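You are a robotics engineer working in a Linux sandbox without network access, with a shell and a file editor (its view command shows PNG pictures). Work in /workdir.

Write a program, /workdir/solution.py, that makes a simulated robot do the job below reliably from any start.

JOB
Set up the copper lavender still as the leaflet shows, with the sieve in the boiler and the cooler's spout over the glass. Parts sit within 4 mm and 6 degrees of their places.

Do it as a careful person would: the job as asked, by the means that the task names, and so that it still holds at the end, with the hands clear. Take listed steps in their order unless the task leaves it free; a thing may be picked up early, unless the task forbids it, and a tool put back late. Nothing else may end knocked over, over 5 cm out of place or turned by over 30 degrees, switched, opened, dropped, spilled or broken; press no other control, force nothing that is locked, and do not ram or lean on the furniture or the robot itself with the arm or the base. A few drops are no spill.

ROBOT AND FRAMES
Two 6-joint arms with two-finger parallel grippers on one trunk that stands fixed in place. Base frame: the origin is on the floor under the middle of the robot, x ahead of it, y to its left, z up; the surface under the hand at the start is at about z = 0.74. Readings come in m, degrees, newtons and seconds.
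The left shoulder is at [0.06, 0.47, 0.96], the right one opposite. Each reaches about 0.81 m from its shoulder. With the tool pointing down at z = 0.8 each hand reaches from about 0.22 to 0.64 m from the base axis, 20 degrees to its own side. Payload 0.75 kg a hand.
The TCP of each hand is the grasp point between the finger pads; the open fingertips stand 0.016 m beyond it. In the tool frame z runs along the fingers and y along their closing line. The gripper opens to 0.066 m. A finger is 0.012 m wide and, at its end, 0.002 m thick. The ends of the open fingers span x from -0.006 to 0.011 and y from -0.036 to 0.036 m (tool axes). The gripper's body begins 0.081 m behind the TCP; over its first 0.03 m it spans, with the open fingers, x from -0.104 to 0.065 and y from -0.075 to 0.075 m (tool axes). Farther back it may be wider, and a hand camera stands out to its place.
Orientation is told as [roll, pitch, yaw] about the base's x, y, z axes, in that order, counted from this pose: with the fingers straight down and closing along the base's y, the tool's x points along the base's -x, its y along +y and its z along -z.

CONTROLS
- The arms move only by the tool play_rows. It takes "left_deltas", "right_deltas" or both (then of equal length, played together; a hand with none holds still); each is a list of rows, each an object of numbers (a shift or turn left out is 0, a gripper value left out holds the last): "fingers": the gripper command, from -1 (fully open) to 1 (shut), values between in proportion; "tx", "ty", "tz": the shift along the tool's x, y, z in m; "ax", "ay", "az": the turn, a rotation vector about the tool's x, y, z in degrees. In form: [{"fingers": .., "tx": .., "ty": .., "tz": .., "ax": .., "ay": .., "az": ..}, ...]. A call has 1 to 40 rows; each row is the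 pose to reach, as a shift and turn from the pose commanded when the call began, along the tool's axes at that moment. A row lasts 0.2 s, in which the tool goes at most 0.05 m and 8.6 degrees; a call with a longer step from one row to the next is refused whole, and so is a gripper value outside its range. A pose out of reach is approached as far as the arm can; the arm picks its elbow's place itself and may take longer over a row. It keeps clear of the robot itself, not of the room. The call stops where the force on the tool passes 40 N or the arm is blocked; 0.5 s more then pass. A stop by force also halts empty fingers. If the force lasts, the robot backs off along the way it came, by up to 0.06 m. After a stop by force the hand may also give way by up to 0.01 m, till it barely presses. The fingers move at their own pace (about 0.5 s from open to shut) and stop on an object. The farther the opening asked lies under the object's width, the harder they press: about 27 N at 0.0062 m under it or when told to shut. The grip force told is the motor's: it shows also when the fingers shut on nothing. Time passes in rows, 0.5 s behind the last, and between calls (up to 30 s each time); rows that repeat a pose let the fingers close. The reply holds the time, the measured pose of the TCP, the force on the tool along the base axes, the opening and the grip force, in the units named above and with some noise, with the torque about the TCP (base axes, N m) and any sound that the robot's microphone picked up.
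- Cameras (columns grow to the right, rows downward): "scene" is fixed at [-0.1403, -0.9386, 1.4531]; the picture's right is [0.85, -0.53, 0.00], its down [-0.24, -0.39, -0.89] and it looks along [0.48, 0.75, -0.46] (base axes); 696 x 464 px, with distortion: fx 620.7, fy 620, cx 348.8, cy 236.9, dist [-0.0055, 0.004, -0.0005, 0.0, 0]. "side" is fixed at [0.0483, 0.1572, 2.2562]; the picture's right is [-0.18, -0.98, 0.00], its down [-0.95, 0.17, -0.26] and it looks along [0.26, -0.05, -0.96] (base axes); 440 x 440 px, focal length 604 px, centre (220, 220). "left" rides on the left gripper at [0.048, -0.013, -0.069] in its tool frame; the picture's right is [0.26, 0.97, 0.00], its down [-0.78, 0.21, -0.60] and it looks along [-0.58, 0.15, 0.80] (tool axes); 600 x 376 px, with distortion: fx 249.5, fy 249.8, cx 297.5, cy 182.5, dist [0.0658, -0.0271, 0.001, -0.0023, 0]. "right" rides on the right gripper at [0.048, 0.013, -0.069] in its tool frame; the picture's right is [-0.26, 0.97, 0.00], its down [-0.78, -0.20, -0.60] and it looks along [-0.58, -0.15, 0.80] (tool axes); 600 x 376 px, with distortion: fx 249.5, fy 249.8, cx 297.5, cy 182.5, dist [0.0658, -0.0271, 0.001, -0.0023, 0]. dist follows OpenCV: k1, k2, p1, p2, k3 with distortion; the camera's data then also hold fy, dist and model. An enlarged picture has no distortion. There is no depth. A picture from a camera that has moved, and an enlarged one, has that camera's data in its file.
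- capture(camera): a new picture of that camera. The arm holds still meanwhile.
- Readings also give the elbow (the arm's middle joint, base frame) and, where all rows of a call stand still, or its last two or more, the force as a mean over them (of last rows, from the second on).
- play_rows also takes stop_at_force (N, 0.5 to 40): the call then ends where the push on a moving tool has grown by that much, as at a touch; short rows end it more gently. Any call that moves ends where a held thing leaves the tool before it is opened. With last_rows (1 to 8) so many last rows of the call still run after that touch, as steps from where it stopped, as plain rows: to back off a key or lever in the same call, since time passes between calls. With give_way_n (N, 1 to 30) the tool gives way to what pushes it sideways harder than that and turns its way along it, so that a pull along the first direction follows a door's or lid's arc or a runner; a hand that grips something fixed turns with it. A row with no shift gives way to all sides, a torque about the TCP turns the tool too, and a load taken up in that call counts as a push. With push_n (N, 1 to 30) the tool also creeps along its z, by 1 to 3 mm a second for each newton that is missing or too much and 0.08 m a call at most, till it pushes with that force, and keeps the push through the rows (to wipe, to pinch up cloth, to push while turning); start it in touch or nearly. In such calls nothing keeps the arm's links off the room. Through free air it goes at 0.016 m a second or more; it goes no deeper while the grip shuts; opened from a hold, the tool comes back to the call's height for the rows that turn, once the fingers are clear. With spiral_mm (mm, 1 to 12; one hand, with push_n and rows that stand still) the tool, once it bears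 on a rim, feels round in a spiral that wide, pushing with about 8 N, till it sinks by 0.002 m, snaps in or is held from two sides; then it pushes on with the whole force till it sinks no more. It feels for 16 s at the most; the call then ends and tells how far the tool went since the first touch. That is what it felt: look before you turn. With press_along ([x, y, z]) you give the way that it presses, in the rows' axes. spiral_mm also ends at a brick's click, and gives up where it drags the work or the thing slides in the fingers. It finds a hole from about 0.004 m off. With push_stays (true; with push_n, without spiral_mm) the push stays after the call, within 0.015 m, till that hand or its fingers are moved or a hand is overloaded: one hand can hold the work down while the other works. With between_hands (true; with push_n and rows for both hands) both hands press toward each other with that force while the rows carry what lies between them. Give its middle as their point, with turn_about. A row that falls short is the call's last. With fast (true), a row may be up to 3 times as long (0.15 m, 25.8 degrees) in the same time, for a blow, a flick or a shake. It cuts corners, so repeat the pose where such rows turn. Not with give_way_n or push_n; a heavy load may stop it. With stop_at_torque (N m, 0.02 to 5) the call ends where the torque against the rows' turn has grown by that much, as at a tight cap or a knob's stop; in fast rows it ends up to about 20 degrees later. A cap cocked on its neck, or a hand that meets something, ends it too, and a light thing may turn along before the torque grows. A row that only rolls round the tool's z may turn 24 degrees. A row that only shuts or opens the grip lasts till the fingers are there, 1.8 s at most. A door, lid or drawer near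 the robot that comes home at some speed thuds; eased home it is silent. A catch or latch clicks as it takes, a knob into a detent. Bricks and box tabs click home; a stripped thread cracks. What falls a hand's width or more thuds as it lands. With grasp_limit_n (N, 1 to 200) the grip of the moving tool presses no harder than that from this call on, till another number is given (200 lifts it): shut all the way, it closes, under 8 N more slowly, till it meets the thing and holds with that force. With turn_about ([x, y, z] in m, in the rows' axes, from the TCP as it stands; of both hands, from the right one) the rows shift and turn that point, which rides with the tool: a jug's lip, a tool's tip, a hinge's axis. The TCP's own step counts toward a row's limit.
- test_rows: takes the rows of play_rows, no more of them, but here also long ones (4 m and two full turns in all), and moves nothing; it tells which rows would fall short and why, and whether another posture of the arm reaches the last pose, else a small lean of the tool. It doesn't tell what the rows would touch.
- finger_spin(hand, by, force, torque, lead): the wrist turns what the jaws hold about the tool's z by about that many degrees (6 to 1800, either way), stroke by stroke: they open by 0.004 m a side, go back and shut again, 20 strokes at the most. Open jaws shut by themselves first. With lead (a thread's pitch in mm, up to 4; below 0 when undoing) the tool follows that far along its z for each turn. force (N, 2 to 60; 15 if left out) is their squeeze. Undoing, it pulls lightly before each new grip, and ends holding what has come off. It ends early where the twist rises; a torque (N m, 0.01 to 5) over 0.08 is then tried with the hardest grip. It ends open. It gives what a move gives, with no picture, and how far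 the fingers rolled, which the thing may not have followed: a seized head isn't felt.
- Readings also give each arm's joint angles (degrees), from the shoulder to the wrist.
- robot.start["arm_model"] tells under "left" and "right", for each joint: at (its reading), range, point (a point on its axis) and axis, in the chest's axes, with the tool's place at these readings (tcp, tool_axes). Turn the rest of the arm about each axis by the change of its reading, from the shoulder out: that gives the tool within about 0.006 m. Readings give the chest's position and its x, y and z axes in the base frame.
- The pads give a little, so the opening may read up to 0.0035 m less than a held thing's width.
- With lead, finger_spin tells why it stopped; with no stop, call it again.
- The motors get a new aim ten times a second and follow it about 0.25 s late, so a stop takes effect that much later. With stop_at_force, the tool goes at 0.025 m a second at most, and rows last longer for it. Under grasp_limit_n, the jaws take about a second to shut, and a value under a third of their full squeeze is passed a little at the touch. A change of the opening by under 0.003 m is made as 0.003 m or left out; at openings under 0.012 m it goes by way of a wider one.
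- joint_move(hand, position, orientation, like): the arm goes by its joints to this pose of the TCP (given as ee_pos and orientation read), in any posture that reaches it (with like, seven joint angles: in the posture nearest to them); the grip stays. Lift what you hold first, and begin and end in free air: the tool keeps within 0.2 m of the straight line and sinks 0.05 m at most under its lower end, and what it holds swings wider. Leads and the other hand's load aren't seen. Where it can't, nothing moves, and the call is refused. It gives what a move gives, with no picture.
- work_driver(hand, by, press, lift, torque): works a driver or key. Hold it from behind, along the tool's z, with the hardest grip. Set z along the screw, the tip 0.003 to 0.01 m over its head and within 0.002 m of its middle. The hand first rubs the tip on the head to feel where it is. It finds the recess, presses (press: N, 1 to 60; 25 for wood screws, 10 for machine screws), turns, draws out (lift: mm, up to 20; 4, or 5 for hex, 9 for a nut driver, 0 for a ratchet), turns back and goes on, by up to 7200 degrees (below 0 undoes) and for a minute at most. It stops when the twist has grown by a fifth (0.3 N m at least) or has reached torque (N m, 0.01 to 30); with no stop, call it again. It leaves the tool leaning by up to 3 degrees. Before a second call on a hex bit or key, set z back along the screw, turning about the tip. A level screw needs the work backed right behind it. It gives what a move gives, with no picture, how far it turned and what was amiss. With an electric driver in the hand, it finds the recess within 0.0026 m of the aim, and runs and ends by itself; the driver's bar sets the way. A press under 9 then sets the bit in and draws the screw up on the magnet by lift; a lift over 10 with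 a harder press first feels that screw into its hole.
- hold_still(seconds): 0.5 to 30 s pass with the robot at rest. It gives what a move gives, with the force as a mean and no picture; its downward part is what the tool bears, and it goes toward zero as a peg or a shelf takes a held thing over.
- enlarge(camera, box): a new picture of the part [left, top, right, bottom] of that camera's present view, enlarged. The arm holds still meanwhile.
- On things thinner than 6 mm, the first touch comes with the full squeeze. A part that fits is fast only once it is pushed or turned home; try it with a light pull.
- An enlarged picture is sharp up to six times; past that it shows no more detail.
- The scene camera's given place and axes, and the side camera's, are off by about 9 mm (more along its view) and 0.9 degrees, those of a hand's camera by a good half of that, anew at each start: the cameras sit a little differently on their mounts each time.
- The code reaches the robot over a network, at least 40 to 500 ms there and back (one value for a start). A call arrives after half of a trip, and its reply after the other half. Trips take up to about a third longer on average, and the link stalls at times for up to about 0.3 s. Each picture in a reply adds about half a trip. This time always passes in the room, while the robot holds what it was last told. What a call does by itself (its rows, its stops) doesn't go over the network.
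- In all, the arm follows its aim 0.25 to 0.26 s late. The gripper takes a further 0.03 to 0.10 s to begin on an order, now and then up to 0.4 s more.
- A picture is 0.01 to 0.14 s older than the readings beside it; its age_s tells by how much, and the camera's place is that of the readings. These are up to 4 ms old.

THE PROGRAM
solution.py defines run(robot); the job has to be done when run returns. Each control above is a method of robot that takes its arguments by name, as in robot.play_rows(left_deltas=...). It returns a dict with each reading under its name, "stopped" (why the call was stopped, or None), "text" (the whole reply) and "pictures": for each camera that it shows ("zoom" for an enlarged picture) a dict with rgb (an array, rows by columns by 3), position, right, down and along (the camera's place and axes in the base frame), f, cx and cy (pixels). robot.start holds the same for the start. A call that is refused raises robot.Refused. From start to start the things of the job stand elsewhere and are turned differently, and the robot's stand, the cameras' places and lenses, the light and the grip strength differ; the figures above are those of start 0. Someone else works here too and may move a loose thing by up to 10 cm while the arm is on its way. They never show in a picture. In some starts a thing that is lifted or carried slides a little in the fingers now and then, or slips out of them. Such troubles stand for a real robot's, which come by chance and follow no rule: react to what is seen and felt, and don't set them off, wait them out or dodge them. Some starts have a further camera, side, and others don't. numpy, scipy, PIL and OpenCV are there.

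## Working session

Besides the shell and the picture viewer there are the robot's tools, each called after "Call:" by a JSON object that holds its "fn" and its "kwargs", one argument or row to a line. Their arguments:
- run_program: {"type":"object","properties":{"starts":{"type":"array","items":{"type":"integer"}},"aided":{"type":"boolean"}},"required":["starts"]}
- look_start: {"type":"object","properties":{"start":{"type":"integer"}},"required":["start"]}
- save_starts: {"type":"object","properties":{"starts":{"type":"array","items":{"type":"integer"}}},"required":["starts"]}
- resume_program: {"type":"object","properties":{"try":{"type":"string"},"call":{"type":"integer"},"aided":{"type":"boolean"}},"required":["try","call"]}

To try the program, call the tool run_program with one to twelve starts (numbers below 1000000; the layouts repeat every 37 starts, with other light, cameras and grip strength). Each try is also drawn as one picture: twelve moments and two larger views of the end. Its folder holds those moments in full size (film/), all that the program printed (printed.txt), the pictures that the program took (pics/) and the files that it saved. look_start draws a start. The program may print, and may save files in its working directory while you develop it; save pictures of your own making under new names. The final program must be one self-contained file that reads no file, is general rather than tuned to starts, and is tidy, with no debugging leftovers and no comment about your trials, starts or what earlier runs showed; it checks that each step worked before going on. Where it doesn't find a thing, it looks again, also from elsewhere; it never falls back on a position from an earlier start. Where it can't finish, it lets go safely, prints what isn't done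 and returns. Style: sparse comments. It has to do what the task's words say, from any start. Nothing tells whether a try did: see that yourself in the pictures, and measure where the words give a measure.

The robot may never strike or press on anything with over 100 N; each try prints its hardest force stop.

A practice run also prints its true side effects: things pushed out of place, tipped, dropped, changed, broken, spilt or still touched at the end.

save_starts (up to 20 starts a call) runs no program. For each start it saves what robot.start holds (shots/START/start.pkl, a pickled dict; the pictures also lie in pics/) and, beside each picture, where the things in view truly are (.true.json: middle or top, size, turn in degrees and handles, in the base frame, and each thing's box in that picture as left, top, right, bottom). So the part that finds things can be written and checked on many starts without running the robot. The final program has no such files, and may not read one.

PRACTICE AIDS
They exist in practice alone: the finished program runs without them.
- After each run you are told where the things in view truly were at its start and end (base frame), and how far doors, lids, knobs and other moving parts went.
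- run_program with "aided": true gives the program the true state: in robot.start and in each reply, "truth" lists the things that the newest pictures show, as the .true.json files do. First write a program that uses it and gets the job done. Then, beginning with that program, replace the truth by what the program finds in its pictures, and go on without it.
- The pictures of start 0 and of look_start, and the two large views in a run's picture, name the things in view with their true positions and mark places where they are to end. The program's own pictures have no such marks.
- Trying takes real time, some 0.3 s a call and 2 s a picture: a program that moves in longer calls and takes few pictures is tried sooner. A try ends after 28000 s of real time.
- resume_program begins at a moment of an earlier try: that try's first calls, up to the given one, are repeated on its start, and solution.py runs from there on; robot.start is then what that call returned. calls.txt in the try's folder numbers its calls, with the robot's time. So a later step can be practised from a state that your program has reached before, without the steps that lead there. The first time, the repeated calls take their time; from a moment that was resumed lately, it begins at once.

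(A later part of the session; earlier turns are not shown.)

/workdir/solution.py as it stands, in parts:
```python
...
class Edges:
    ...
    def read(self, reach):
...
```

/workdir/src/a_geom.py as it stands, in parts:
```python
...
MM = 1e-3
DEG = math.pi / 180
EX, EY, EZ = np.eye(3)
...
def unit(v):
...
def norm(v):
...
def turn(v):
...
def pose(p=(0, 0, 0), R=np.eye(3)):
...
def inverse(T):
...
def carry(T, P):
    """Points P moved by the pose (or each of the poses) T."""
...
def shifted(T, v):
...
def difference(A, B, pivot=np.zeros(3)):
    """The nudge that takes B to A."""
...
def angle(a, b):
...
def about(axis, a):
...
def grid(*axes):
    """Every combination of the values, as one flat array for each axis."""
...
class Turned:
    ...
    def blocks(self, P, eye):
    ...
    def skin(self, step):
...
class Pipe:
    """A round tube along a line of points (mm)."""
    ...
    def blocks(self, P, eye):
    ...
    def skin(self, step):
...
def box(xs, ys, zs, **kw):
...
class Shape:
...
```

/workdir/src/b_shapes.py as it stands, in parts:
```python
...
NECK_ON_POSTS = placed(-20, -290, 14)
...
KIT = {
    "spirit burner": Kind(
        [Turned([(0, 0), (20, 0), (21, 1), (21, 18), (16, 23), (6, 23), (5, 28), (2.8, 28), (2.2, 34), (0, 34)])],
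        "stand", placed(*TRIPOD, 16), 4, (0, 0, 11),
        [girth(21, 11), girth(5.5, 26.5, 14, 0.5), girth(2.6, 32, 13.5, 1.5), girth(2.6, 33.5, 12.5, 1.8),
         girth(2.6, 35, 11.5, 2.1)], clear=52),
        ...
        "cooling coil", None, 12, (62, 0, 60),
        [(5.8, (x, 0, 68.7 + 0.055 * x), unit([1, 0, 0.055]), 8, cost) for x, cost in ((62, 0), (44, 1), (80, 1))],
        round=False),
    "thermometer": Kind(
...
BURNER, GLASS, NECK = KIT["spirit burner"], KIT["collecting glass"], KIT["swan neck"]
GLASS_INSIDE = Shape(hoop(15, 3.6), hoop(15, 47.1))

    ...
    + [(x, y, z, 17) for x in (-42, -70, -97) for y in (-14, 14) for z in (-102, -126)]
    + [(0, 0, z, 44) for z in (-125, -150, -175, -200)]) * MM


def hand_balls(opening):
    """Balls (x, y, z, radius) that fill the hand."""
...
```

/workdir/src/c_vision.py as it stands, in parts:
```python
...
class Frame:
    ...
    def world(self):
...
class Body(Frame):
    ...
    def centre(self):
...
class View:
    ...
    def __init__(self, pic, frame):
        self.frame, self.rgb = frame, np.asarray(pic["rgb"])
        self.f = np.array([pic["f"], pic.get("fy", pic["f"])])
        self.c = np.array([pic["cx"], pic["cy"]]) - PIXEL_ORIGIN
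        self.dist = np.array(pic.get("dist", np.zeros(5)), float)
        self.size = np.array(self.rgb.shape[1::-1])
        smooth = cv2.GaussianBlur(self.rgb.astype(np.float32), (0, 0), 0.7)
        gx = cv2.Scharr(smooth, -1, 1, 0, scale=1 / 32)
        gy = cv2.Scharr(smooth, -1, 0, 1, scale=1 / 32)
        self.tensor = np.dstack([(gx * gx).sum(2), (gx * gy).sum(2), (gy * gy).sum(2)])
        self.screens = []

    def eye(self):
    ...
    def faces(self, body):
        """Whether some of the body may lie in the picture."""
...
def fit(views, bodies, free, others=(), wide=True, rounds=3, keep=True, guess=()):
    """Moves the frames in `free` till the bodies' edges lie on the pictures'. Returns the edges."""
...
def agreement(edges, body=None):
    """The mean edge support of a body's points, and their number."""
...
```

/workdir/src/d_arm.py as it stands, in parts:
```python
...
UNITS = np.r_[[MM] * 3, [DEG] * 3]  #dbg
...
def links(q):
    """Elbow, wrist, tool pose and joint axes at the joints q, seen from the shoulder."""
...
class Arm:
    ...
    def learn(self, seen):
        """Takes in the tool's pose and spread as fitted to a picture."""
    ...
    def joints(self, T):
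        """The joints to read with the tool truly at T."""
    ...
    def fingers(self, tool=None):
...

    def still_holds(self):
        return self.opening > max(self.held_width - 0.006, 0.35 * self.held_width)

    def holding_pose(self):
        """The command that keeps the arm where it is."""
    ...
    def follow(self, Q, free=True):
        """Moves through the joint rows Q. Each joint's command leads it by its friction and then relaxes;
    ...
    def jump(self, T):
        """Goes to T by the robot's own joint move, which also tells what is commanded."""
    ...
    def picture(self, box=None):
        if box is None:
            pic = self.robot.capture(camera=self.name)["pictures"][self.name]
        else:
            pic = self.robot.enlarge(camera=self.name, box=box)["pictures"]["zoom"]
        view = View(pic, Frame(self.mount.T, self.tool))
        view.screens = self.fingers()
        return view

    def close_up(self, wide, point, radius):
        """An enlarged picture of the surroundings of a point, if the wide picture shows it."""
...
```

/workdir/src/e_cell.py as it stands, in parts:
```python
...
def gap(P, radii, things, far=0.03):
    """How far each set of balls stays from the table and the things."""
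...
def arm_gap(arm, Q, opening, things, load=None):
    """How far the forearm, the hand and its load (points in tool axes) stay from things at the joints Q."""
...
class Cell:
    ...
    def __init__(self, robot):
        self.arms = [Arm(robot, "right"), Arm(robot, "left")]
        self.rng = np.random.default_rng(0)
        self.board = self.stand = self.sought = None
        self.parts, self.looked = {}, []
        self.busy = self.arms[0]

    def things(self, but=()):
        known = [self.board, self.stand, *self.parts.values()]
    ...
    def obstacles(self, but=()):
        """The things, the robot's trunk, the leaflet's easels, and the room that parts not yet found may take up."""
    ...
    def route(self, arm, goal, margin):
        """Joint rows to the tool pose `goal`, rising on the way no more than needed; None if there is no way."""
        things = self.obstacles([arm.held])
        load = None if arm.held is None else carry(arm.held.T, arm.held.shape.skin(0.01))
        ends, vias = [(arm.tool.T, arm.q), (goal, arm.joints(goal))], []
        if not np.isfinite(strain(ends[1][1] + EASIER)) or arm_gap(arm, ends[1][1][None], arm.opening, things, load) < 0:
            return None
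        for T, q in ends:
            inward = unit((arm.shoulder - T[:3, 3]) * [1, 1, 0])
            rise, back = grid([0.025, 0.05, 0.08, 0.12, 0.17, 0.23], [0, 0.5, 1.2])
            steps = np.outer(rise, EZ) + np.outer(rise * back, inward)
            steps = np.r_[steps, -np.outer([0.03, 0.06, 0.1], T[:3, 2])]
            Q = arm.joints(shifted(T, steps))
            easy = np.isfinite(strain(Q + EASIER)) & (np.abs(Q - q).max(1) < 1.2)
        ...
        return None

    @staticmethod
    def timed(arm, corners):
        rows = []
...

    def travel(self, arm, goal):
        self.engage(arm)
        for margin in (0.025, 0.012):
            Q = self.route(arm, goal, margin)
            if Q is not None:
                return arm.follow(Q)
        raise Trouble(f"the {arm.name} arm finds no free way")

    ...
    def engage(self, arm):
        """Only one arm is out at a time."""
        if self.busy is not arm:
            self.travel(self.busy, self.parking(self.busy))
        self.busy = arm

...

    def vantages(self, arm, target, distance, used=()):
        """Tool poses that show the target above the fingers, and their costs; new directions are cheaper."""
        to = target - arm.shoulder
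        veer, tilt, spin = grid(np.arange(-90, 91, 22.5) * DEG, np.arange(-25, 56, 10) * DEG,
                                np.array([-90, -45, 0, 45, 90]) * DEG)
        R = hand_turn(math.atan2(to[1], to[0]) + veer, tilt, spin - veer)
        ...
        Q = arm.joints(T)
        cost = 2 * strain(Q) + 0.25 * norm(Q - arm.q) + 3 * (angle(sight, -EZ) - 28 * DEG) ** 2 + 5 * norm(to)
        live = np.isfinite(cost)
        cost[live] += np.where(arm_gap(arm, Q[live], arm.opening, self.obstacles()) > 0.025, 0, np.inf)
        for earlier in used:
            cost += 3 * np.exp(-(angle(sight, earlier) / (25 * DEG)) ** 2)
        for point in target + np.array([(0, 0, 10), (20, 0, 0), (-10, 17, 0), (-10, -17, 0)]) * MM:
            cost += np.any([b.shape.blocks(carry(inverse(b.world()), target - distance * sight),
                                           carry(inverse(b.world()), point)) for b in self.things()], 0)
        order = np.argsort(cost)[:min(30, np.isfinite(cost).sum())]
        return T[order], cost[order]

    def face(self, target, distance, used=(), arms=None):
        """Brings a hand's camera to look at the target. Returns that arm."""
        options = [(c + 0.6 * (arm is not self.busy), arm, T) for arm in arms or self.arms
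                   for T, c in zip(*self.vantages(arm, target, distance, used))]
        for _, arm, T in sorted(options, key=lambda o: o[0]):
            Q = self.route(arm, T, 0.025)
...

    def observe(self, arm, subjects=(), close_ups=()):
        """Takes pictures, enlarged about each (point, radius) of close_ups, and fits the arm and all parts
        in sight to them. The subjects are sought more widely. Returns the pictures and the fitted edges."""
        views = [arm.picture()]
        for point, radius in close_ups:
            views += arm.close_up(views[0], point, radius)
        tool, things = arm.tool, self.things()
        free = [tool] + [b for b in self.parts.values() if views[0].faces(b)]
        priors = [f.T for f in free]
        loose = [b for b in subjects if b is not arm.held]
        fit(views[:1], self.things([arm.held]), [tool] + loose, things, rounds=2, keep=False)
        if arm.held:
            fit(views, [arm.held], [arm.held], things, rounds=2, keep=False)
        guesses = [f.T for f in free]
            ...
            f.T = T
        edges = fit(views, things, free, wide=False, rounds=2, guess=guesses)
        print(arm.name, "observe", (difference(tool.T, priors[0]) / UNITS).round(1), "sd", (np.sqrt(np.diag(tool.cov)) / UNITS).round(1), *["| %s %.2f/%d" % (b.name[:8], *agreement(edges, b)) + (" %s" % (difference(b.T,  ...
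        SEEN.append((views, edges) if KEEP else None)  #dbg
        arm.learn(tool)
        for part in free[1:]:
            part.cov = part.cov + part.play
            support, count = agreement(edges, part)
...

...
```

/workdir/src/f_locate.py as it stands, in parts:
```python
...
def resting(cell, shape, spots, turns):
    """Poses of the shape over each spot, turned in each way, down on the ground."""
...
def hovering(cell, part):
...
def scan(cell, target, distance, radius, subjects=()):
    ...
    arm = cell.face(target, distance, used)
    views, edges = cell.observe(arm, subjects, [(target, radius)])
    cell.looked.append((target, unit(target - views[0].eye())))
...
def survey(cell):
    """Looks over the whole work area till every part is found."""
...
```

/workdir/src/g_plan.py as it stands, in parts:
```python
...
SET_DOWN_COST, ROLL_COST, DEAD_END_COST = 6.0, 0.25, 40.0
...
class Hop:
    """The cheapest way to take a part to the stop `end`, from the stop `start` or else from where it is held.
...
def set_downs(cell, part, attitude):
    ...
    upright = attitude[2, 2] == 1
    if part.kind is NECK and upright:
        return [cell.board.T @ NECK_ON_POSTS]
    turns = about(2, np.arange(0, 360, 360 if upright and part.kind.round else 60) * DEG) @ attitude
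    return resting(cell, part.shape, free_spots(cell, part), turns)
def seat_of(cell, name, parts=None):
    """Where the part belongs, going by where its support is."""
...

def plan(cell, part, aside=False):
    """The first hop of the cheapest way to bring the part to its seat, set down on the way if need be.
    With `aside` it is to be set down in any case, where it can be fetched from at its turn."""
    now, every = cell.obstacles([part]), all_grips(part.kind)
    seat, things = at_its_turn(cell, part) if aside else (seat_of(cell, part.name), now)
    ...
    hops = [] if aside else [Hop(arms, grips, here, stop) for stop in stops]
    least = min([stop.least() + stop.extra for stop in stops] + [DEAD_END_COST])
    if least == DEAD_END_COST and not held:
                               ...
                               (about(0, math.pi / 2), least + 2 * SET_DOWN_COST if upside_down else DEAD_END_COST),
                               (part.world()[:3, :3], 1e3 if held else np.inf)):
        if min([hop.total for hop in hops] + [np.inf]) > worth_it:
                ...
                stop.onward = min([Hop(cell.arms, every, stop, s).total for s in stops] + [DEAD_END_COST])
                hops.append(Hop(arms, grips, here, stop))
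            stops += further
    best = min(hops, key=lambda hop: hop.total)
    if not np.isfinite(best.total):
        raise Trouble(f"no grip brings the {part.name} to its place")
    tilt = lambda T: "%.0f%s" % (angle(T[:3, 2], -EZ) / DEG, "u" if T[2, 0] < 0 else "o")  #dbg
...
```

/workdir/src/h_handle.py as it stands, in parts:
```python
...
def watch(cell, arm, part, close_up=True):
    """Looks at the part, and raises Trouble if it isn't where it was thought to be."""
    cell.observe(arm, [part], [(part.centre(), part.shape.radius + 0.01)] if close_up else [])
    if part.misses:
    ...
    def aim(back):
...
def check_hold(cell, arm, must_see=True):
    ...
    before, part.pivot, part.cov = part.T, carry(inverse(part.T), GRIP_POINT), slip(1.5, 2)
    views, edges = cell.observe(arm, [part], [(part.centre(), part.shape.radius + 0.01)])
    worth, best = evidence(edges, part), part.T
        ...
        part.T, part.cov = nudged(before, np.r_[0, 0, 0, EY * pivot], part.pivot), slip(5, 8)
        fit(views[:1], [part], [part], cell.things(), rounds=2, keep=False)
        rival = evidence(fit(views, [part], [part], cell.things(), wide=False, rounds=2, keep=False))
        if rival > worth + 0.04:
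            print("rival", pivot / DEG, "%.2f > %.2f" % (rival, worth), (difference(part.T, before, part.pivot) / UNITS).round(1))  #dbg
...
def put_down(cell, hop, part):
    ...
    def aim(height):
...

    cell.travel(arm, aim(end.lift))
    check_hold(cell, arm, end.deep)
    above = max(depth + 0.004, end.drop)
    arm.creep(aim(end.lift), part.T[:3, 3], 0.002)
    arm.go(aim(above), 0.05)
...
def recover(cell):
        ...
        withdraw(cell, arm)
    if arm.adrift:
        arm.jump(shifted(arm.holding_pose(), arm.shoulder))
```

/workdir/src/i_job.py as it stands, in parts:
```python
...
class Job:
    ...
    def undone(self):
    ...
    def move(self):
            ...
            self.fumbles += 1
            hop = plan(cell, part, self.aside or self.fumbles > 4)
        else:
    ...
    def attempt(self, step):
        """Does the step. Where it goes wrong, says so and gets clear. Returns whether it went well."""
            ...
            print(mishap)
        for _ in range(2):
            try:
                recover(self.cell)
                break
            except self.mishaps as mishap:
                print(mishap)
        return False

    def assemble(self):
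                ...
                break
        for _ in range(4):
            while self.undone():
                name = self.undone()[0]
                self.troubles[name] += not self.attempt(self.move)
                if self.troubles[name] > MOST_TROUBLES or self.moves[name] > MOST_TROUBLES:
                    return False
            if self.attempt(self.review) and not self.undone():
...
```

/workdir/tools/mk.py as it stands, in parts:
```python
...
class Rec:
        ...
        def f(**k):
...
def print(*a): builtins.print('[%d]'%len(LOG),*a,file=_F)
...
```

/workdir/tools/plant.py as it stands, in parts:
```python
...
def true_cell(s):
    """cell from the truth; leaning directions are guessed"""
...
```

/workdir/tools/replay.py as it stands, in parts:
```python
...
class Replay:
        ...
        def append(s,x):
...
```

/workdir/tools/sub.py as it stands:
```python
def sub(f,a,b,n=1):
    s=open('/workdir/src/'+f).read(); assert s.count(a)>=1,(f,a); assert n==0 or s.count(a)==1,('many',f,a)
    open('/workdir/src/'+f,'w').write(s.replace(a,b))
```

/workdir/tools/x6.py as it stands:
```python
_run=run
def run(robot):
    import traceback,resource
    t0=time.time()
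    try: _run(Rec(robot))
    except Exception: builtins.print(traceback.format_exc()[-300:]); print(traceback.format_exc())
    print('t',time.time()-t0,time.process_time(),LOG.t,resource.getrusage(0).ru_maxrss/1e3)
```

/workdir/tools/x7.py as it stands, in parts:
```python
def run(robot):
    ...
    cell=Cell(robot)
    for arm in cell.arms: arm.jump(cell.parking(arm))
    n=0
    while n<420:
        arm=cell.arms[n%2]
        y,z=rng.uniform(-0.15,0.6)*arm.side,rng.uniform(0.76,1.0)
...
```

```bash
cd /workdir/tools; export OMP_NUM_THREADS=1 OPENBLAS_NUM_THREADS=1; python - <<'E'
from sub import sub
sub('b_shapes.py','''    + [(0, 0, z, 44) for z in (-125, -150, -175, -200)]) * MM
''','''    + [(0, 0, z, 44) for z in (-125, -150, -175, -200)]) * MM
PALM = Shape(box((-32, 34), (-86, 86), (-110, -70)), box((20, 76), (-34, 34), (-114, -58)),
             box((-118, -25), (-35, 35), (-147, -82)), box((-46, 46), (-46, 46), (-245, -100)))
''')
sub('d_arm.py','''    def still_holds(self):''','''    def limbs(self):
        elbow, wrist = links(self.q)[:2]
        bones = Shape(Pipe(np.array([0 * elbow, elbow, wrist]) / MM, 55, step=20))
        return self.fingers() + [Body("palm", PALM, np.eye(4), self.tool), Body("arm", bones, pose(self.shoulder))]

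    def still_holds(self):''')
sub('e_cell.py','''        self.busy = self.arms[0]

''','''        self.busy, self.witness = self.arms[0], None

    def other(self, arm):
        return self.arms[arm is self.arms[0]]

    def in_the_way(self, arm):
        """The limbs of the other arm, while both are out."""
        return self.other(arm).limbs() if self.witness else []

''')
sub('e_cell.py','''        things = self.obstacles([arm.held])
        load''','''        things = self.obstacles([arm.held]) + self.in_the_way(arm)
        load''')
sub('e_cell.py','''    def travel(self, arm, goal):
        self.engage(arm)
        for margin''','''    def drive(self, arm, goal):
        for margin''')
sub('e_cell.py','''    @staticmethod
    def parking(arm):''','''    def travel(self, arm, goal):
        self.engage(arm)
        self.drive(arm, goal)

    @staticmethod
    def parking(arm):''')
sub('e_cell.py','''        """Only one arm is out at a time."""
        if self.busy is not arm:
            self.travel(self.busy, self.parking(self.busy))
''','''        """Only one arm is out at a time, except that the other may watch what it holds."""
        if self.witness and not arm.held:
            self.drive(self.witness, self.parking(self.witness))
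            self.witness = None
        if self.busy is not arm:
            self.drive(self.busy, self.parking(self.busy))
''')
sub('e_cell.py','''    def vantages(self, arm, target, distance, used=()):
        """Tool poses that show the target above the fingers, and their costs; new directions are cheaper."""
        to = target - arm.shoulder
        veer, tilt, spin = grid(np.arange(-90, 91, 22.5) * DEG, np.arange(-25, 56, 10) * DEG,
''','''    def vantages(self, arm, marks, distance, used=(), slant=28):
        """Tool poses that show the marks above the fingers, and their costs; new directions are cheaper."""
        target = marks.mean(0)
        to = target - arm.shoulder
        veer, tilt, spin = grid(np.arange(-90, 91, 22.5) * DEG, (slant + np.arange(-53, 28, 10)) * DEG,
''')
sub('e_cell.py','''3 * (angle(sight, -EZ) - 28 * DEG) ** 2 + 5 * norm(to)
        live = np.isfinite(cost)
        cost[live] += np.where(arm_gap(arm, Q[live], arm.opening, self.obstacles()) > 0.025, 0, np.inf)
''','''3 * (angle(sight, -EZ) - slant * DEG) ** 2 + 5 * norm(to)
        live, limbs = np.isfinite(cost), self.in_the_way(arm)
        cost[live] += np.where(arm_gap(arm, Q[live], arm.opening, self.obstacles() + limbs) > 0.025, 0, np.inf)
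''')
sub('e_cell.py','''        for point in target + np.array([(0, 0, 10), (20, 0, 0), (-10, 17, 0), (-10, -17, 0)]) * MM:
            cost += np.any([b.shape.blocks(carry(inverse(b.world()), target - distance * sight),
                                           carry(inverse(b.world()), point)) for b in self.things()], 0)
''','''        for mark in marks:
            cost += np.any([b.shape.blocks(carry(inverse(b.world()), target - distance * sight),
                                           carry(inverse(b.world()), mark))
                            for b in self.things([self.busy.held]) + limbs], 0)
''')
sub('e_cell.py','''        options = [(c + 0.6 * (arm is not self.busy), arm, T) for arm in arms or self.arms
                   for T, c in zip(*self.vantages(arm, target, distance, used))]
''','''        self.engage(self.busy)
        marks = target + np.array([(0, 0, 10), (20, 0, 0), (-10, 17, 0), (-10, -17, 0)]) * MM
        options = [(c + 0.6 * (arm is not self.busy), arm, T) for arm in arms or self.arms
                   for T, c in zip(*self.vantages(arm, marks, distance, used))]
''')
sub('e_cell.py','''    def observe(self, arm, subjects=(), close_ups=()):
        """Takes pictures, enlarged about each (point, radius) of close_ups, and fits the arm and all parts
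        in sight to them. The subjects are sought more widely. Returns the pictures and the fitted edges."""
        views = [arm.picture()]
        for point, radius in close_ups:
            views += arm.close_up(views[0], point, radius)
        tool, things = arm.tool, self.things()
        free = [tool] + [b for b in self.parts.values() if views[0].faces(b)]
        priors = [f.T for f in free]
        loose = [b for b in subjects if b is not arm.held]
        fit(views[:1], self.things([arm.held]), [tool] + loose, things, rounds=2, keep=False)
        if arm.held:
''','''    def call_witness(self, marks):
        """Brings the idle arm to watch the marks from the side, if it can get there."""
        if self.witness:
            return
        arm = self.witness = self.other(self.busy)
        for T in self.vantages(arm, marks, 0.28, [self.busy.tool.T[:3, 2]], slant=55)[0]:
            Q = self.route(arm, T, 0.025)
            if Q is not None:
                return arm.follow(Q)
        self.witness = None

    def observe(self, arm, subjects=(), close_up=None):
        """Takes pictures, one enlarged about the point and radius of close_up, and fits the arm and all parts
        in sight to them. The subjects are sought more widely. Returns the pictures and the fitted edges."""
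        lookers, views = [arm, self.witness] if self.witness else [arm], []
        loose, things = [b for b in subjects if b is not arm.held], self.things()
        for looker in lookers:
            wide = looker.picture()
            for view in [wide] + (looker.close_up(wide, *close_up) if close_up else []):
                view.screens += self.in_the_way(looker)
                views.append(view)
        wides = [view for view in views if view.wide]
        in_sight = [b for b in self.parts.values() if any(view.faces(b) for view in wides)]
        free = [looker.tool for looker in lookers] + in_sight
        priors = [f.T for f in free]
        for looker, view in zip(lookers, wides):
            fit([view], self.things([arm.held]), [looker.tool] + loose, things, rounds=2, keep=False)
        if arm.held:
''')
sub('e_cell.py','''        print(arm.name, "observe", (difference(tool.T, priors[0])''','''        tool = arm.tool  #dbg
        print("witness", (difference(free[1].T, priors[1]) / UNITS).round(1), *["| %s %.2f/%d" % (b.name[:8], *agreement([e for e in edges if e.view.frame.parent is free[1]], b)) for b in things]) if self.witness else None  #dbg
        print(arm.name, "observe", (difference(tool.T, priors[0])''')
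sub('e_cell.py','''        arm.learn(tool)
        for part in free[1:]:
''','''        for looker in lookers:
            looker.learn(looker.tool)
        for part in in_sight:
''')
sub('f_locate.py','cell.observe(arm, subjects, [(target, radius)])','cell.observe(arm, subjects, (target, radius))')
sub('h_handle.py','[(part.centre(), part.shape.radius + 0.01)] if close_up else [])','(part.centre(), part.shape.radius + 0.01) if close_up else None)')
sub('h_handle.py','cell.observe(arm, [part], [(part.centre(), part.shape.radius + 0.01)])','cell.observe(arm, [part], (part.centre(), part.shape.radius + 0.01))')
sub('h_handle.py','''        fit(views[:1], [part], [part], cell.things(), rounds=2, keep=False)''','''        fit([view for view in views if view.wide], [part], [part], cell.things(), rounds=2, keep=False)''')
sub('h_handle.py','''        if rival > worth + 0.04:''','''        if rival > worth + (0.04 if worth < 0.4 or cell.witness else 0.15):''')
sub('h_handle.py','''    cell.travel(arm, aim(end.lift))
    check_hold''','''    cell.travel(arm, aim(end.lift))
    if part.kind is NECK and end.is_seat:
        cell.call_witness(carry(part.world(), NECK_MARKS))
    check_hold''')
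sub('h_handle.py','''    if arm.adrift:
        arm.jump(shifted(arm.holding_pose(), arm.shoulder))
''','''    for arm in cell.arms:
        if arm.adrift:
            arm.jump(shifted(arm.holding_pose(), arm.shoulder))
''')
sub('b_shapes.py','''GLASS_INSIDE =''','''NECK_MARKS = np.array([(0, 0, -10), (0, 0, 10), (0, 0, 40), (135, 0, 28), (135, 0, 48), (105, 0, 90)]) * MM
GLASS_INSIDE =''')
sub('d_arm.py','''        view.screens = self.fingers()
        return view''','''        view.screens, view.wide = self.fingers(), box is None
        return view''')
sub('c_vision.py','''        self.screens = []
''','''        self.screens, self.wide = [], True
''')
sub('i_job.py','''            hop = plan(cell, part, self.aside or self.fumbles > 4)''','''            hop = plan(cell, part, self.aside, 2.5 * max(self.fumbles - 2, 0))''')
sub('g_plan.py','''def plan(cell, part, aside=False):
    """The first hop of the cheapest way to bring the part to its seat, set down on the way if need be.
    With `aside` it is to be set down in any case, where it can be fetched from at its turn."""
''','''def plan(cell, part, aside=False, distrust=0.0):
    """The first hop of the cheapest way to bring the part to its seat, set down on the way if need be.
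    With `aside` it is to be set down in any case, where it can be fetched from at its turn.
    `distrust` is added to the cost of going straight to the seat."""
''')
sub('g_plan.py','''    least = min([stop.least()''','''    for hop in hops:
        hop.total += distrust
    least = min([stop.least()''')
sub('g_plan.py','''    if part.kind is NECK and upright:
        return [cell.board.T @ NECK_ON_POSTS]
''','''    if part.kind is NECK and abs(attitude[2, 1]) < 0.8:
        return [cell.board.T @ NECK_ON_POSTS] * int(upright)
''')
E
cat fake.py | head -80
```

```text
"""a picture-less stand-in for quick syntax tests of motion code"""
from dev import *
class Fake:
    Refused=RuntimeError
    def __init__(s,st): s.start=start(st); s.T={h:pose(s.start[h+'_ee_pos'],Rotation.from_euler('xyz',s.start[h+'_orientation'],degrees=True).as_matrix()@FINGERS_DOWN) for h in('left','right')}; s.w={'left':.066,'right':.066}; s.t=0
    def rep(s):
        r={'stopped':None,'t':s.t}
        for h,T in s.T.items():
            r[h+'_ee_pos']=T[:3,3].copy(); r[h+'_orientation']=Rotation.from_matrix(T[:3,:3]@FINGERS_DOWN).as_euler('xyz',degrees=True); r[h+'_gripper_width']=s.w[h]; r[h+'_grasp_force']=0
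        return r
    def joint_move(s,hand,position,orientation,like): s.T[hand]=pose(position,Rotation.from_euler('xyz',orientation,degrees=True).as_matrix()@FINGERS_DOWN); return s.rep()
    def play_rows(s,**k):
        for h in s.T:
            if h+'_deltas' in k:
                d=k[h+'_deltas'][-1]; s.T[h]=s.T[h]@pose([d['tx'],d['ty'],d['tz']],turn(np.array([d['ax'],d['ay'],d['az']])*DEG)); s.w[h]=(1-d['fingers'])*.033; s.t+=.5+.2*len(k[h+'_deltas'])
        return s.rep()
```

```bash
cd /workdir/tools; export OMP_NUM_THREADS=1 OPENBLAS_NUM_THREADS=1; python - <<'E'
from sub import sub
sub('b_shapes.py','''        [(5.8, (x, 0, 68.7 + 0.055 * x), unit([1, 0, 0.055]), 8, cost) for x, cost in ((62, 0), (44, 1), (80, 1))],
''','''        [(5.8, (x, 0, 68.7 + 0.055 * x), unit([1, 0, 0.055]), reach, cost)
         for x, reach, cost in ((62, 8, 0), (44, 8, 1), (80, 8, 1), (62, 12.5, 2))]
        + [(6.7, (105, 0, 89), EZ, 12, 2), (5.8, (0, 0, 36), EZ, 12, 3)],
''')
E
cat > neckt.py <<'E'
from plant import *
rng=np.random.default_rng(int(sys.argv[1]))
for trial in range(int(sys.argv[2])):
    s=int(rng.choice([0,3,9,18,36,5,7])); c=true_cell(s); S.print=lambda *a:print('   ',*a[1:])
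    for n in list(KIT)[:8]: c.parts[n].T=seat_of(c,n); c.parts[n].seated=True
    p=c.parts['swan neck']
    while True:
        side=rng.choice([-1,1]); yaw=rng.uniform(0,360)
        R=about(2,yaw*DEG)@about(0,side*91.5*DEG)
        spot=carry(c.board.T,[rng.uniform(-.15,.1),rng.uniform(-.42,-.16),0])
        p.T=resting(c,p.shape,spot[None],R[None])[0]; p.T[2,3]-=hovering(c,p)
        if gap(carry(p.T,p.shape.skin(.005))[None],0,c.things([p]))[0]>-.0005 and hovering(c,p)<.001: break
    t=time.time(); print(s,side,round(yaw),p.centre().round(3))
    for k in range(4):
        try: h=plan(c,p)
        except Trouble as e: print('    FAIL',e); break
        if h.end.is_seat: break
        p.T=h.end.T
    print('    %.1fs'%(time.time()-t))
E
timeout 550 python neckt.py 0 14
```

```text
5 1 97 [ 0.41  -0.436  0.752]
    swan neck  right seat cost 10.4 width 12 tilts 1o 90u drop 0.0 [113. -88.] [64. 31.]
    2.6s
3 -1 320 [ 0.634 -0.447  0.76 ]
    swan neck  right set down [ 0.53 -0.41  0.75] tilt 0 cost 29.6 width 12 tilts 22o 70u drop 0.0 [ 46. -36.] [  80. -138.]
    swan neck  right seat cost 3.7 width 12 tilts 51u 51u drop 0.0 [66. 39.] [ 81. -27.]
    0.9s
18 -1 38 [ 0.607 -0.249  0.776]
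    swan neck  right set down [ 0.58 -0.36  0.75] tilt 0 cost 15.1 width 12 tilts 32u 83u drop 0.0 [ 89. -15.] [ 81. -56.]
    swan neck  right seat cost 4.4 width 12 tilts 46u 46u drop 0.0 [56. 37.] [ 50. -59.]
    0.8s
9 -1 273 [ 0.524 -0.202  0.76 ]
    FAIL no grip brings the swan neck to its place
    3.1s
18 1 320 [ 0.656 -0.365  0.76 ]
    swan neck  right seat cost 10.4 width 12 tilts 10o 91o drop 0.0 [  59. -122.] [  79. -130.]
    0.4s
7 1 264 [ 0.554 -0.433  0.75 ]
    swan neck  right seat cost 9.3 width 12 tilts 10o 91o drop 0.0 [ 87. -63.] [  77. -136.]
    0.5s
0 1 124 [ 0.508 -0.189  0.776]
    swan neck  right seat cost 5.6 width 12 tilts 20o 91o drop 0.0 [55. 77.] [  83. -123.]
    0.3s
0 1 214 [ 0.612 -0.402  0.758]
    swan neck  right seat cost 9.8 width 12 tilts 10o 91o drop 0.0 [ 51. -18.] [  71. -140.]
    0.5s
5 -1 352 [ 0.594 -0.36   0.76 ]
    swan neck  right set down [ 0.53 -0.31  0.75] tilt 0 cost 26.7 width 12 tilts 22o 70u drop 0.0 [ 75. -51.] [  86. -138.]
    swan neck  right seat cost 4.1 width 12 tilts 46u 46u drop 0.0 [66. 45.] [ 54. -48.]
    0.8s
18 1 311 [ 0.67  -0.357  0.76 ]
    swan neck  right seat cost 11.1 width 12 tilts 10o 91o drop 0.0 [  48. -111.] [  79. -130.]
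    0.4s
3 1 202 [ 0.545 -0.49   0.758]
    swan neck  right seat cost 11.3 width 12 tilts 22o 98u drop 0.0 [103. 130.] [69. 38.]
    0.6s
5 -1 2 [ 0.593 -0.186  0.776]
    swan neck  right set down [ 0.53 -0.31  0.75] tilt 0 cost 25.3 width 12 tilts 29o 70u drop 0.0 [ 70. -32.] [ 105. -149.]
    swan neck  right seat cost 4.1 width 12 tilts 46u 46u drop 0.0 [66. 45.] [ 54. -48.]
    0.9s
18 1 64 [ 0.547 -0.474  0.76 ]
    swan neck  right seat cost 7.3 width 12 tilts 10o 89u drop 0.0 [ 69. -56.] [53. 23.]
    0.4s
36 -1 329 [ 0.591 -0.402  0.767]
    FAIL no grip brings the swan neck to its place
    3.3s
```

```bash
cd /workdir/tools; export OMP_NUM_THREADS=1 OPENBLAS_NUM_THREADS=1; python - <<'E'
from sub import sub
sub('g_plan.py','''                               (part.world()[:3, :3], 1e3 if held else np.inf)):''','''                               (part.world()[:3, :3], 1e3)):''')
sub('g_plan.py','''                hops.append(Hop(arms, grips, here, stop))
''','''                if held or stop.onward < DEAD_END_COST or attitude[2, 2] == 1:
                    hops.append(Hop(arms, grips, here, stop))
''')
sub('g_plan.py','''    best = min(hops, key=lambda hop: hop.total)
    if not np.isfinite(best.total):
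''','''    best = min(hops, key=lambda hop: hop.total, default=None)
    if best is None or not np.isfinite(best.total):
''')
E
timeout 550 python neckt.py 0 30 | awk '/^[0-9]/{h=$0;n=0} /swan|FAIL/{print h, "|", $0}' | grep -v "^[0-9]* 1 .*seat" | cut -c1-150
```

```text
3 -1 320 [ 0.634 -0.447  0.76 ] |     swan neck  right set down [ 0.53 -0.41  0.75] tilt 0 cost 29.6 width 12 tilts 22o 70u drop 0.0 [ 46. -36.] [  80
3 -1 320 [ 0.634 -0.447  0.76 ] |     swan neck  right seat cost 3.7 width 12 tilts 51u 51u drop 0.0 [66. 39.] [ 81. -27.]
18 -1 38 [ 0.607 -0.249  0.776] |     swan neck  right set down [ 0.58 -0.36  0.75] tilt 0 cost 15.1 width 12 tilts 32u 83u drop 0.0 [ 89. -15.] [ 81.
18 -1 38 [ 0.607 -0.249  0.776] |     swan neck  right seat cost 4.4 width 12 tilts 46u 46u drop 0.0 [56. 37.] [ 50. -59.]
9 -1 273 [ 0.524 -0.202  0.76 ] |     swan neck  right set down [ 0.47 -0.43  0.75] tilt 92 cost 54.9 width 12 tilts 1o 1o drop 0.0 [52. 33.] [ 99. -5
9 -1 273 [ 0.524 -0.202  0.76 ] |     swan neck  right set down [ 0.53 -0.21  0.75] tilt 0 cost 29.1 width 12 tilts 22o 70u drop 0.0 [ 85. -37.] [  85
9 -1 273 [ 0.524 -0.202  0.76 ] |     swan neck  right seat cost 6.4 width 12 tilts 63u 63u drop 0.0 [60. 55.] [ 45. -67.]
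5 -1 352 [ 0.594 -0.36   0.76 ] |     swan neck  right set down [ 0.53 -0.31  0.75] tilt 0 cost 26.7 width 12 tilts 22o 70u drop 0.0 [ 75. -51.] [  86
5 -1 352 [ 0.594 -0.36   0.76 ] |     swan neck  right seat cost 4.1 width 12 tilts 46u 46u drop 0.0 [66. 45.] [ 54. -48.]
5 -1 2 [ 0.593 -0.186  0.776] |     swan neck  right set down [ 0.53 -0.31  0.75] tilt 0 cost 25.3 width 12 tilts 29o 70u drop 0.0 [ 70. -32.] [ 105. 
5 -1 2 [ 0.593 -0.186  0.776] |     swan neck  right seat cost 4.1 width 12 tilts 46u 46u drop 0.0 [66. 45.] [ 54. -48.]
36 -1 329 [ 0.591 -0.402  0.767] |     swan neck  right set down [ 0.39 -0.67  0.75] tilt 92 cost 44.7 width 12 tilts 1o 1o drop 0.0 [59. 39.] [94.  9
36 -1 329 [ 0.591 -0.402  0.767] |     swan neck  right set down [ 0.53 -0.51  0.75] tilt 0 cost 27.3 width 12 tilts 32o 60u drop 0.0 [105. -43.] [  7
36 -1 329 [ 0.591 -0.402  0.767] |     swan neck  right seat cost 3.6 width 12 tilts 50u 50u drop 0.0 [64. 31.] [ 92. -24.]
36 -1 357 [ 0.631 -0.6    0.76 ] |     swan neck  right set down [ 0.53 -0.51  0.75] tilt 0 cost 23.4 width 12 tilts 33o 60u drop 0.0 [ 87. -57.] [  8
36 -1 357 [ 0.631 -0.6    0.76 ] |     swan neck  right seat cost 3.6 width 12 tilts 50u 50u drop 0.0 [64. 31.] [ 92. -24.]
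9 -1 4 [ 0.521 -0.292  0.76 ] |     swan neck  right set down [ 0.53 -0.21  0.75] tilt 0 cost 26.0 width 12 tilts 22o 70u drop 0.0 [ 93. -49.] [  85. 
9 -1 4 [ 0.521 -0.292  0.76 ] |     swan neck  right seat cost 6.4 width 12 tilts 63u 63u drop 0.0 [60. 55.] [ 45. -67.]
18 -1 338 [ 0.456 -0.442  0.757] |     swan neck  right set down [ 0.58 -0.36  0.75] tilt 0 cost 24.9 width 12 tilts 32o 60u drop 0.0 [108. -29.] [  7
18 -1 338 [ 0.456 -0.442  0.757] |     swan neck  right seat cost 4.4 width 12 tilts 46u 46u drop 0.0 [56. 37.] [ 50. -59.]
7 -1 290 [ 0.513 -0.212  0.774] |     swan neck  right set down [ 0.53 -0.31  0.75] tilt 0 cost 24.0 width 12 tilts 10u 91u drop 0.0 [ 58. 103.] [ 73.
7 -1 290 [ 0.513 -0.212  0.774] |     swan neck  right seat cost 4.1 width 12 tilts 46u 46u drop 0.0 [66. 45.] [ 54. -48.]
5 -1 62 [ 0.613 -0.209  0.774] |     swan neck  right set down [ 0.53 -0.31  0.75] tilt 0 cost 11.8 width 12 tilts 15o 81o drop 0.0 [ 67. 143.] [ 79. 
5 -1 62 [ 0.613 -0.209  0.774] |     swan neck  right seat cost 4.1 width 12 tilts 46u 46u drop 0.0 [66. 45.] [ 54. -48.]
7 -1 272 [ 0.509 -0.184  0.774] |     swan neck  right set down [ 0.43 -0.51  0.75] tilt 92 cost 42.1 width 12 tilts 10o 10o drop 0.0 [ 63. 108.] [81.
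7 -1 272 [ 0.509 -0.184  0.774] |     swan neck  right set down [ 0.53 -0.31  0.75] tilt 0 cost 26.8 width 12 tilts 22o 70u drop 0.0 [101. -40.] [  86
7 -1 272 [ 0.509 -0.184  0.774] |     swan neck  right seat cost 4.1 width 12 tilts 46u 46u drop 0.0 [66. 45.] [ 54. -48.]
9 1 117 [ 0.584 -0.12   0.772] |     swan neck  right set down [ 0.42 -0.31  0.75] tilt 90 cost 37.9 width 12 tilts 19u 20u drop 0.0 [61.  0.] [106. 1
```

```bash
cd /workdir/tools; export OMP_NUM_THREADS=1 OPENBLAS_NUM_THREADS=1; python - <<'E'
from sub import sub
sub('i_job.py','''        for _ in range(2):
            if self.attempt(lambda: survey(self.cell)):
                break
        for _ in range(4):
            while self.undone():
                name = self.undone()[0]
                self.troubles[name] += not self.attempt(self.move)
''','''        for _ in range(4):
            while self.undone():
                name = self.undone()[0]
                if not self.attempt(self.move):
                    self.troubles[name] += 1 if len(self.cell.parts) == len(KIT) else 5
''')
E
cat > witt.py <<'E'
from plant import *
for s in map(int,sys.argv[1:]):
    c=true_cell(s); S.print=lambda *a:None
    for a in c.arms:
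        a.robot.rep_=a.robot.rep; a.robot.rep=lambda a=a,f=a.robot.rep:dict(f(),text='')
        a.jump(c.parking(a))
    for n in list(KIT)[:8]: c.parts[n].T=seat_of(c,n); c.parts[n].seated=True
    p=c.parts['swan neck']; h=plan(c,p); arm=h.arm
    arm.jump(shifted(h.tool_at_end,EZ*.027)); arm.opening=.011; p.T,p.parent,arm.held=inverse(h.grip),arm.tool,p
    t=time.time(); c.call_witness(carry(p.world(),NECK_MARKS)); w=c.witness
    if not w: print(s,'none'); continue
    eye=(w.tool.T@w.mount.T)[:3,3]; M=carry(p.world(),NECK_MARKS)
    hid=np.any([b.shape.blocks(carry(inverse(b.world()),M),carry(inverse(b.world()),eye)) for b in c.things([p])+arm.limbs()],0)
    print(s,'%.1fs'%(time.time()-t),eye.round(2),unit(M.mean(0)-eye).round(2),'vs',arm.tool.T[:3,2].round(2),hid.astype(int),(w.q/DEG).round(),arm_gap(w,w.q[None],w.opening,arm.limbs()),arm_gap(arm,arm.joints(h.tool_at_end)[None],.04,w.limbs()))
    arm.held=None; p.T,p.parent=seat_of(c,'swan neck'),None; c.engage(arm); assert c.witness is None
E
python witt.py 0 3 9 18 36 34 12
```

```text
0 0.0s [0.44 0.18 1.12] [ 0.48 -0.73 -0.48] vs [ 0.6   0.38 -0.7 ] [0 0 0 0 0 0] [-28.  13.  80. -41.  48.  33.] [0.03] [0.03]
3 0.0s [0.44 0.08 1.11] [ 0.49 -0.74 -0.46] vs [ 0.75  0.21 -0.62] [0 0 0 0 0 0] [-34.  23.  74. -56.  40.   1.] [0.03] [0.03]
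9 0.0s [0.42 0.27 1.11] [ 0.56 -0.68 -0.47] vs [ 0.59  0.67 -0.46] [0 0 0 0 0 0] [-19.   1.  95. -45.  47.  39.] [0.03] [0.03]
18 0.0s [0.49 0.13 1.12] [ 0.48 -0.73 -0.49] vs [ 0.6   0.38 -0.7 ] [0 0 0 0 0 0] [-31.  28.  55. -35.  54.  24.] [0.03] [0.03]
36 0.0s [0.44 0.01 1.07] [ 0.47 -0.82 -0.33] vs [ 0.77  0.04 -0.64] [0 0 0 0 0 0] [-52.  31.  63.  -2.  22.  47.] [0.0218] [0.0249]
34 0.0s [0.44 0.05 1.11] [ 0.65 -0.6  -0.46] vs [ 0.6   0.38 -0.7 ] [0 0 0 0 0 0] [-47.  28.  56.   1.  42.  -1.] [0.018] [0.0267]
12 0.0s [0.43 0.23 1.11] [ 0.52 -0.71 -0.47] vs [ 0.66  0.53 -0.53] [0 0 0 0 0 0] [-24.   7.  88. -43.  47.  36.] [0.03] [0.03]
```

```bash
cd /workdir/tools; export OMP_NUM_THREADS=1 OPENBLAS_NUM_THREADS=1; python - <<'E'
from sub import sub
sub('e_cell.py','self.vantages(arm, marks, 0.28,','self.vantages(arm, marks, 0.34,')
E
python witt.py 0 3 9 18 36 34 12; cd ..; python tools/mk.py tools/x6.py; python -c "
import ast;ast.parse(open('solution.py').read())"
```

```text
0 0.0s [0.41 0.23 1.14] [ 0.48 -0.74 -0.47] vs [ 0.6   0.38 -0.7 ] [0 0 0 0 0 0] [-25.   4.  87. -42.  52.  35.] [0.03] [0.03]
3 0.0s [0.43 0.14 1.14] [ 0.41 -0.78 -0.47] vs [ 0.75  0.21 -0.62] [0 0 1 0 0 0] [-33.  18.  67. -37.  54.  27.] [0.03] [0.03]
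9 0.0s [0.39 0.31 1.14] [ 0.56 -0.69 -0.46] vs [ 0.59  0.67 -0.46] [0 0 0 0 0 0] [-14.  -7. 100. -45.  53.  40.] [0.03] [0.03]
18 0.0s [0.46 0.18 1.14] [ 0.48 -0.74 -0.48] vs [ 0.6   0.38 -0.7 ] [0 0 0 0 0 0] [-28.  17.  68. -37.  54.  27.] [0.03] [0.03]
36 0.0s [0.46 0.06 1.13] [ 0.34 -0.83 -0.43] vs [ 0.77  0.04 -0.64] [0 0 1 0 0 0] [-50.  20.  75.  -9.  22. 100.] [0.03] [0.03]
34 0.0s [0.47 0.14 1.15] [ 0.45 -0.76 -0.48] vs [ 0.6   0.38 -0.7 ] [0 0 0 0 0 0] [-31.  26.  55. -35.  58.  23.] [0.03] [0.03]
12 0.0s [0.4  0.27 1.14] [ 0.52 -0.72 -0.47] vs [ 0.66  0.53 -0.53] [0 0 0 0 0 0] [-20.  -2.  94. -44.  52.  38.] [0.03] [0.03]
```

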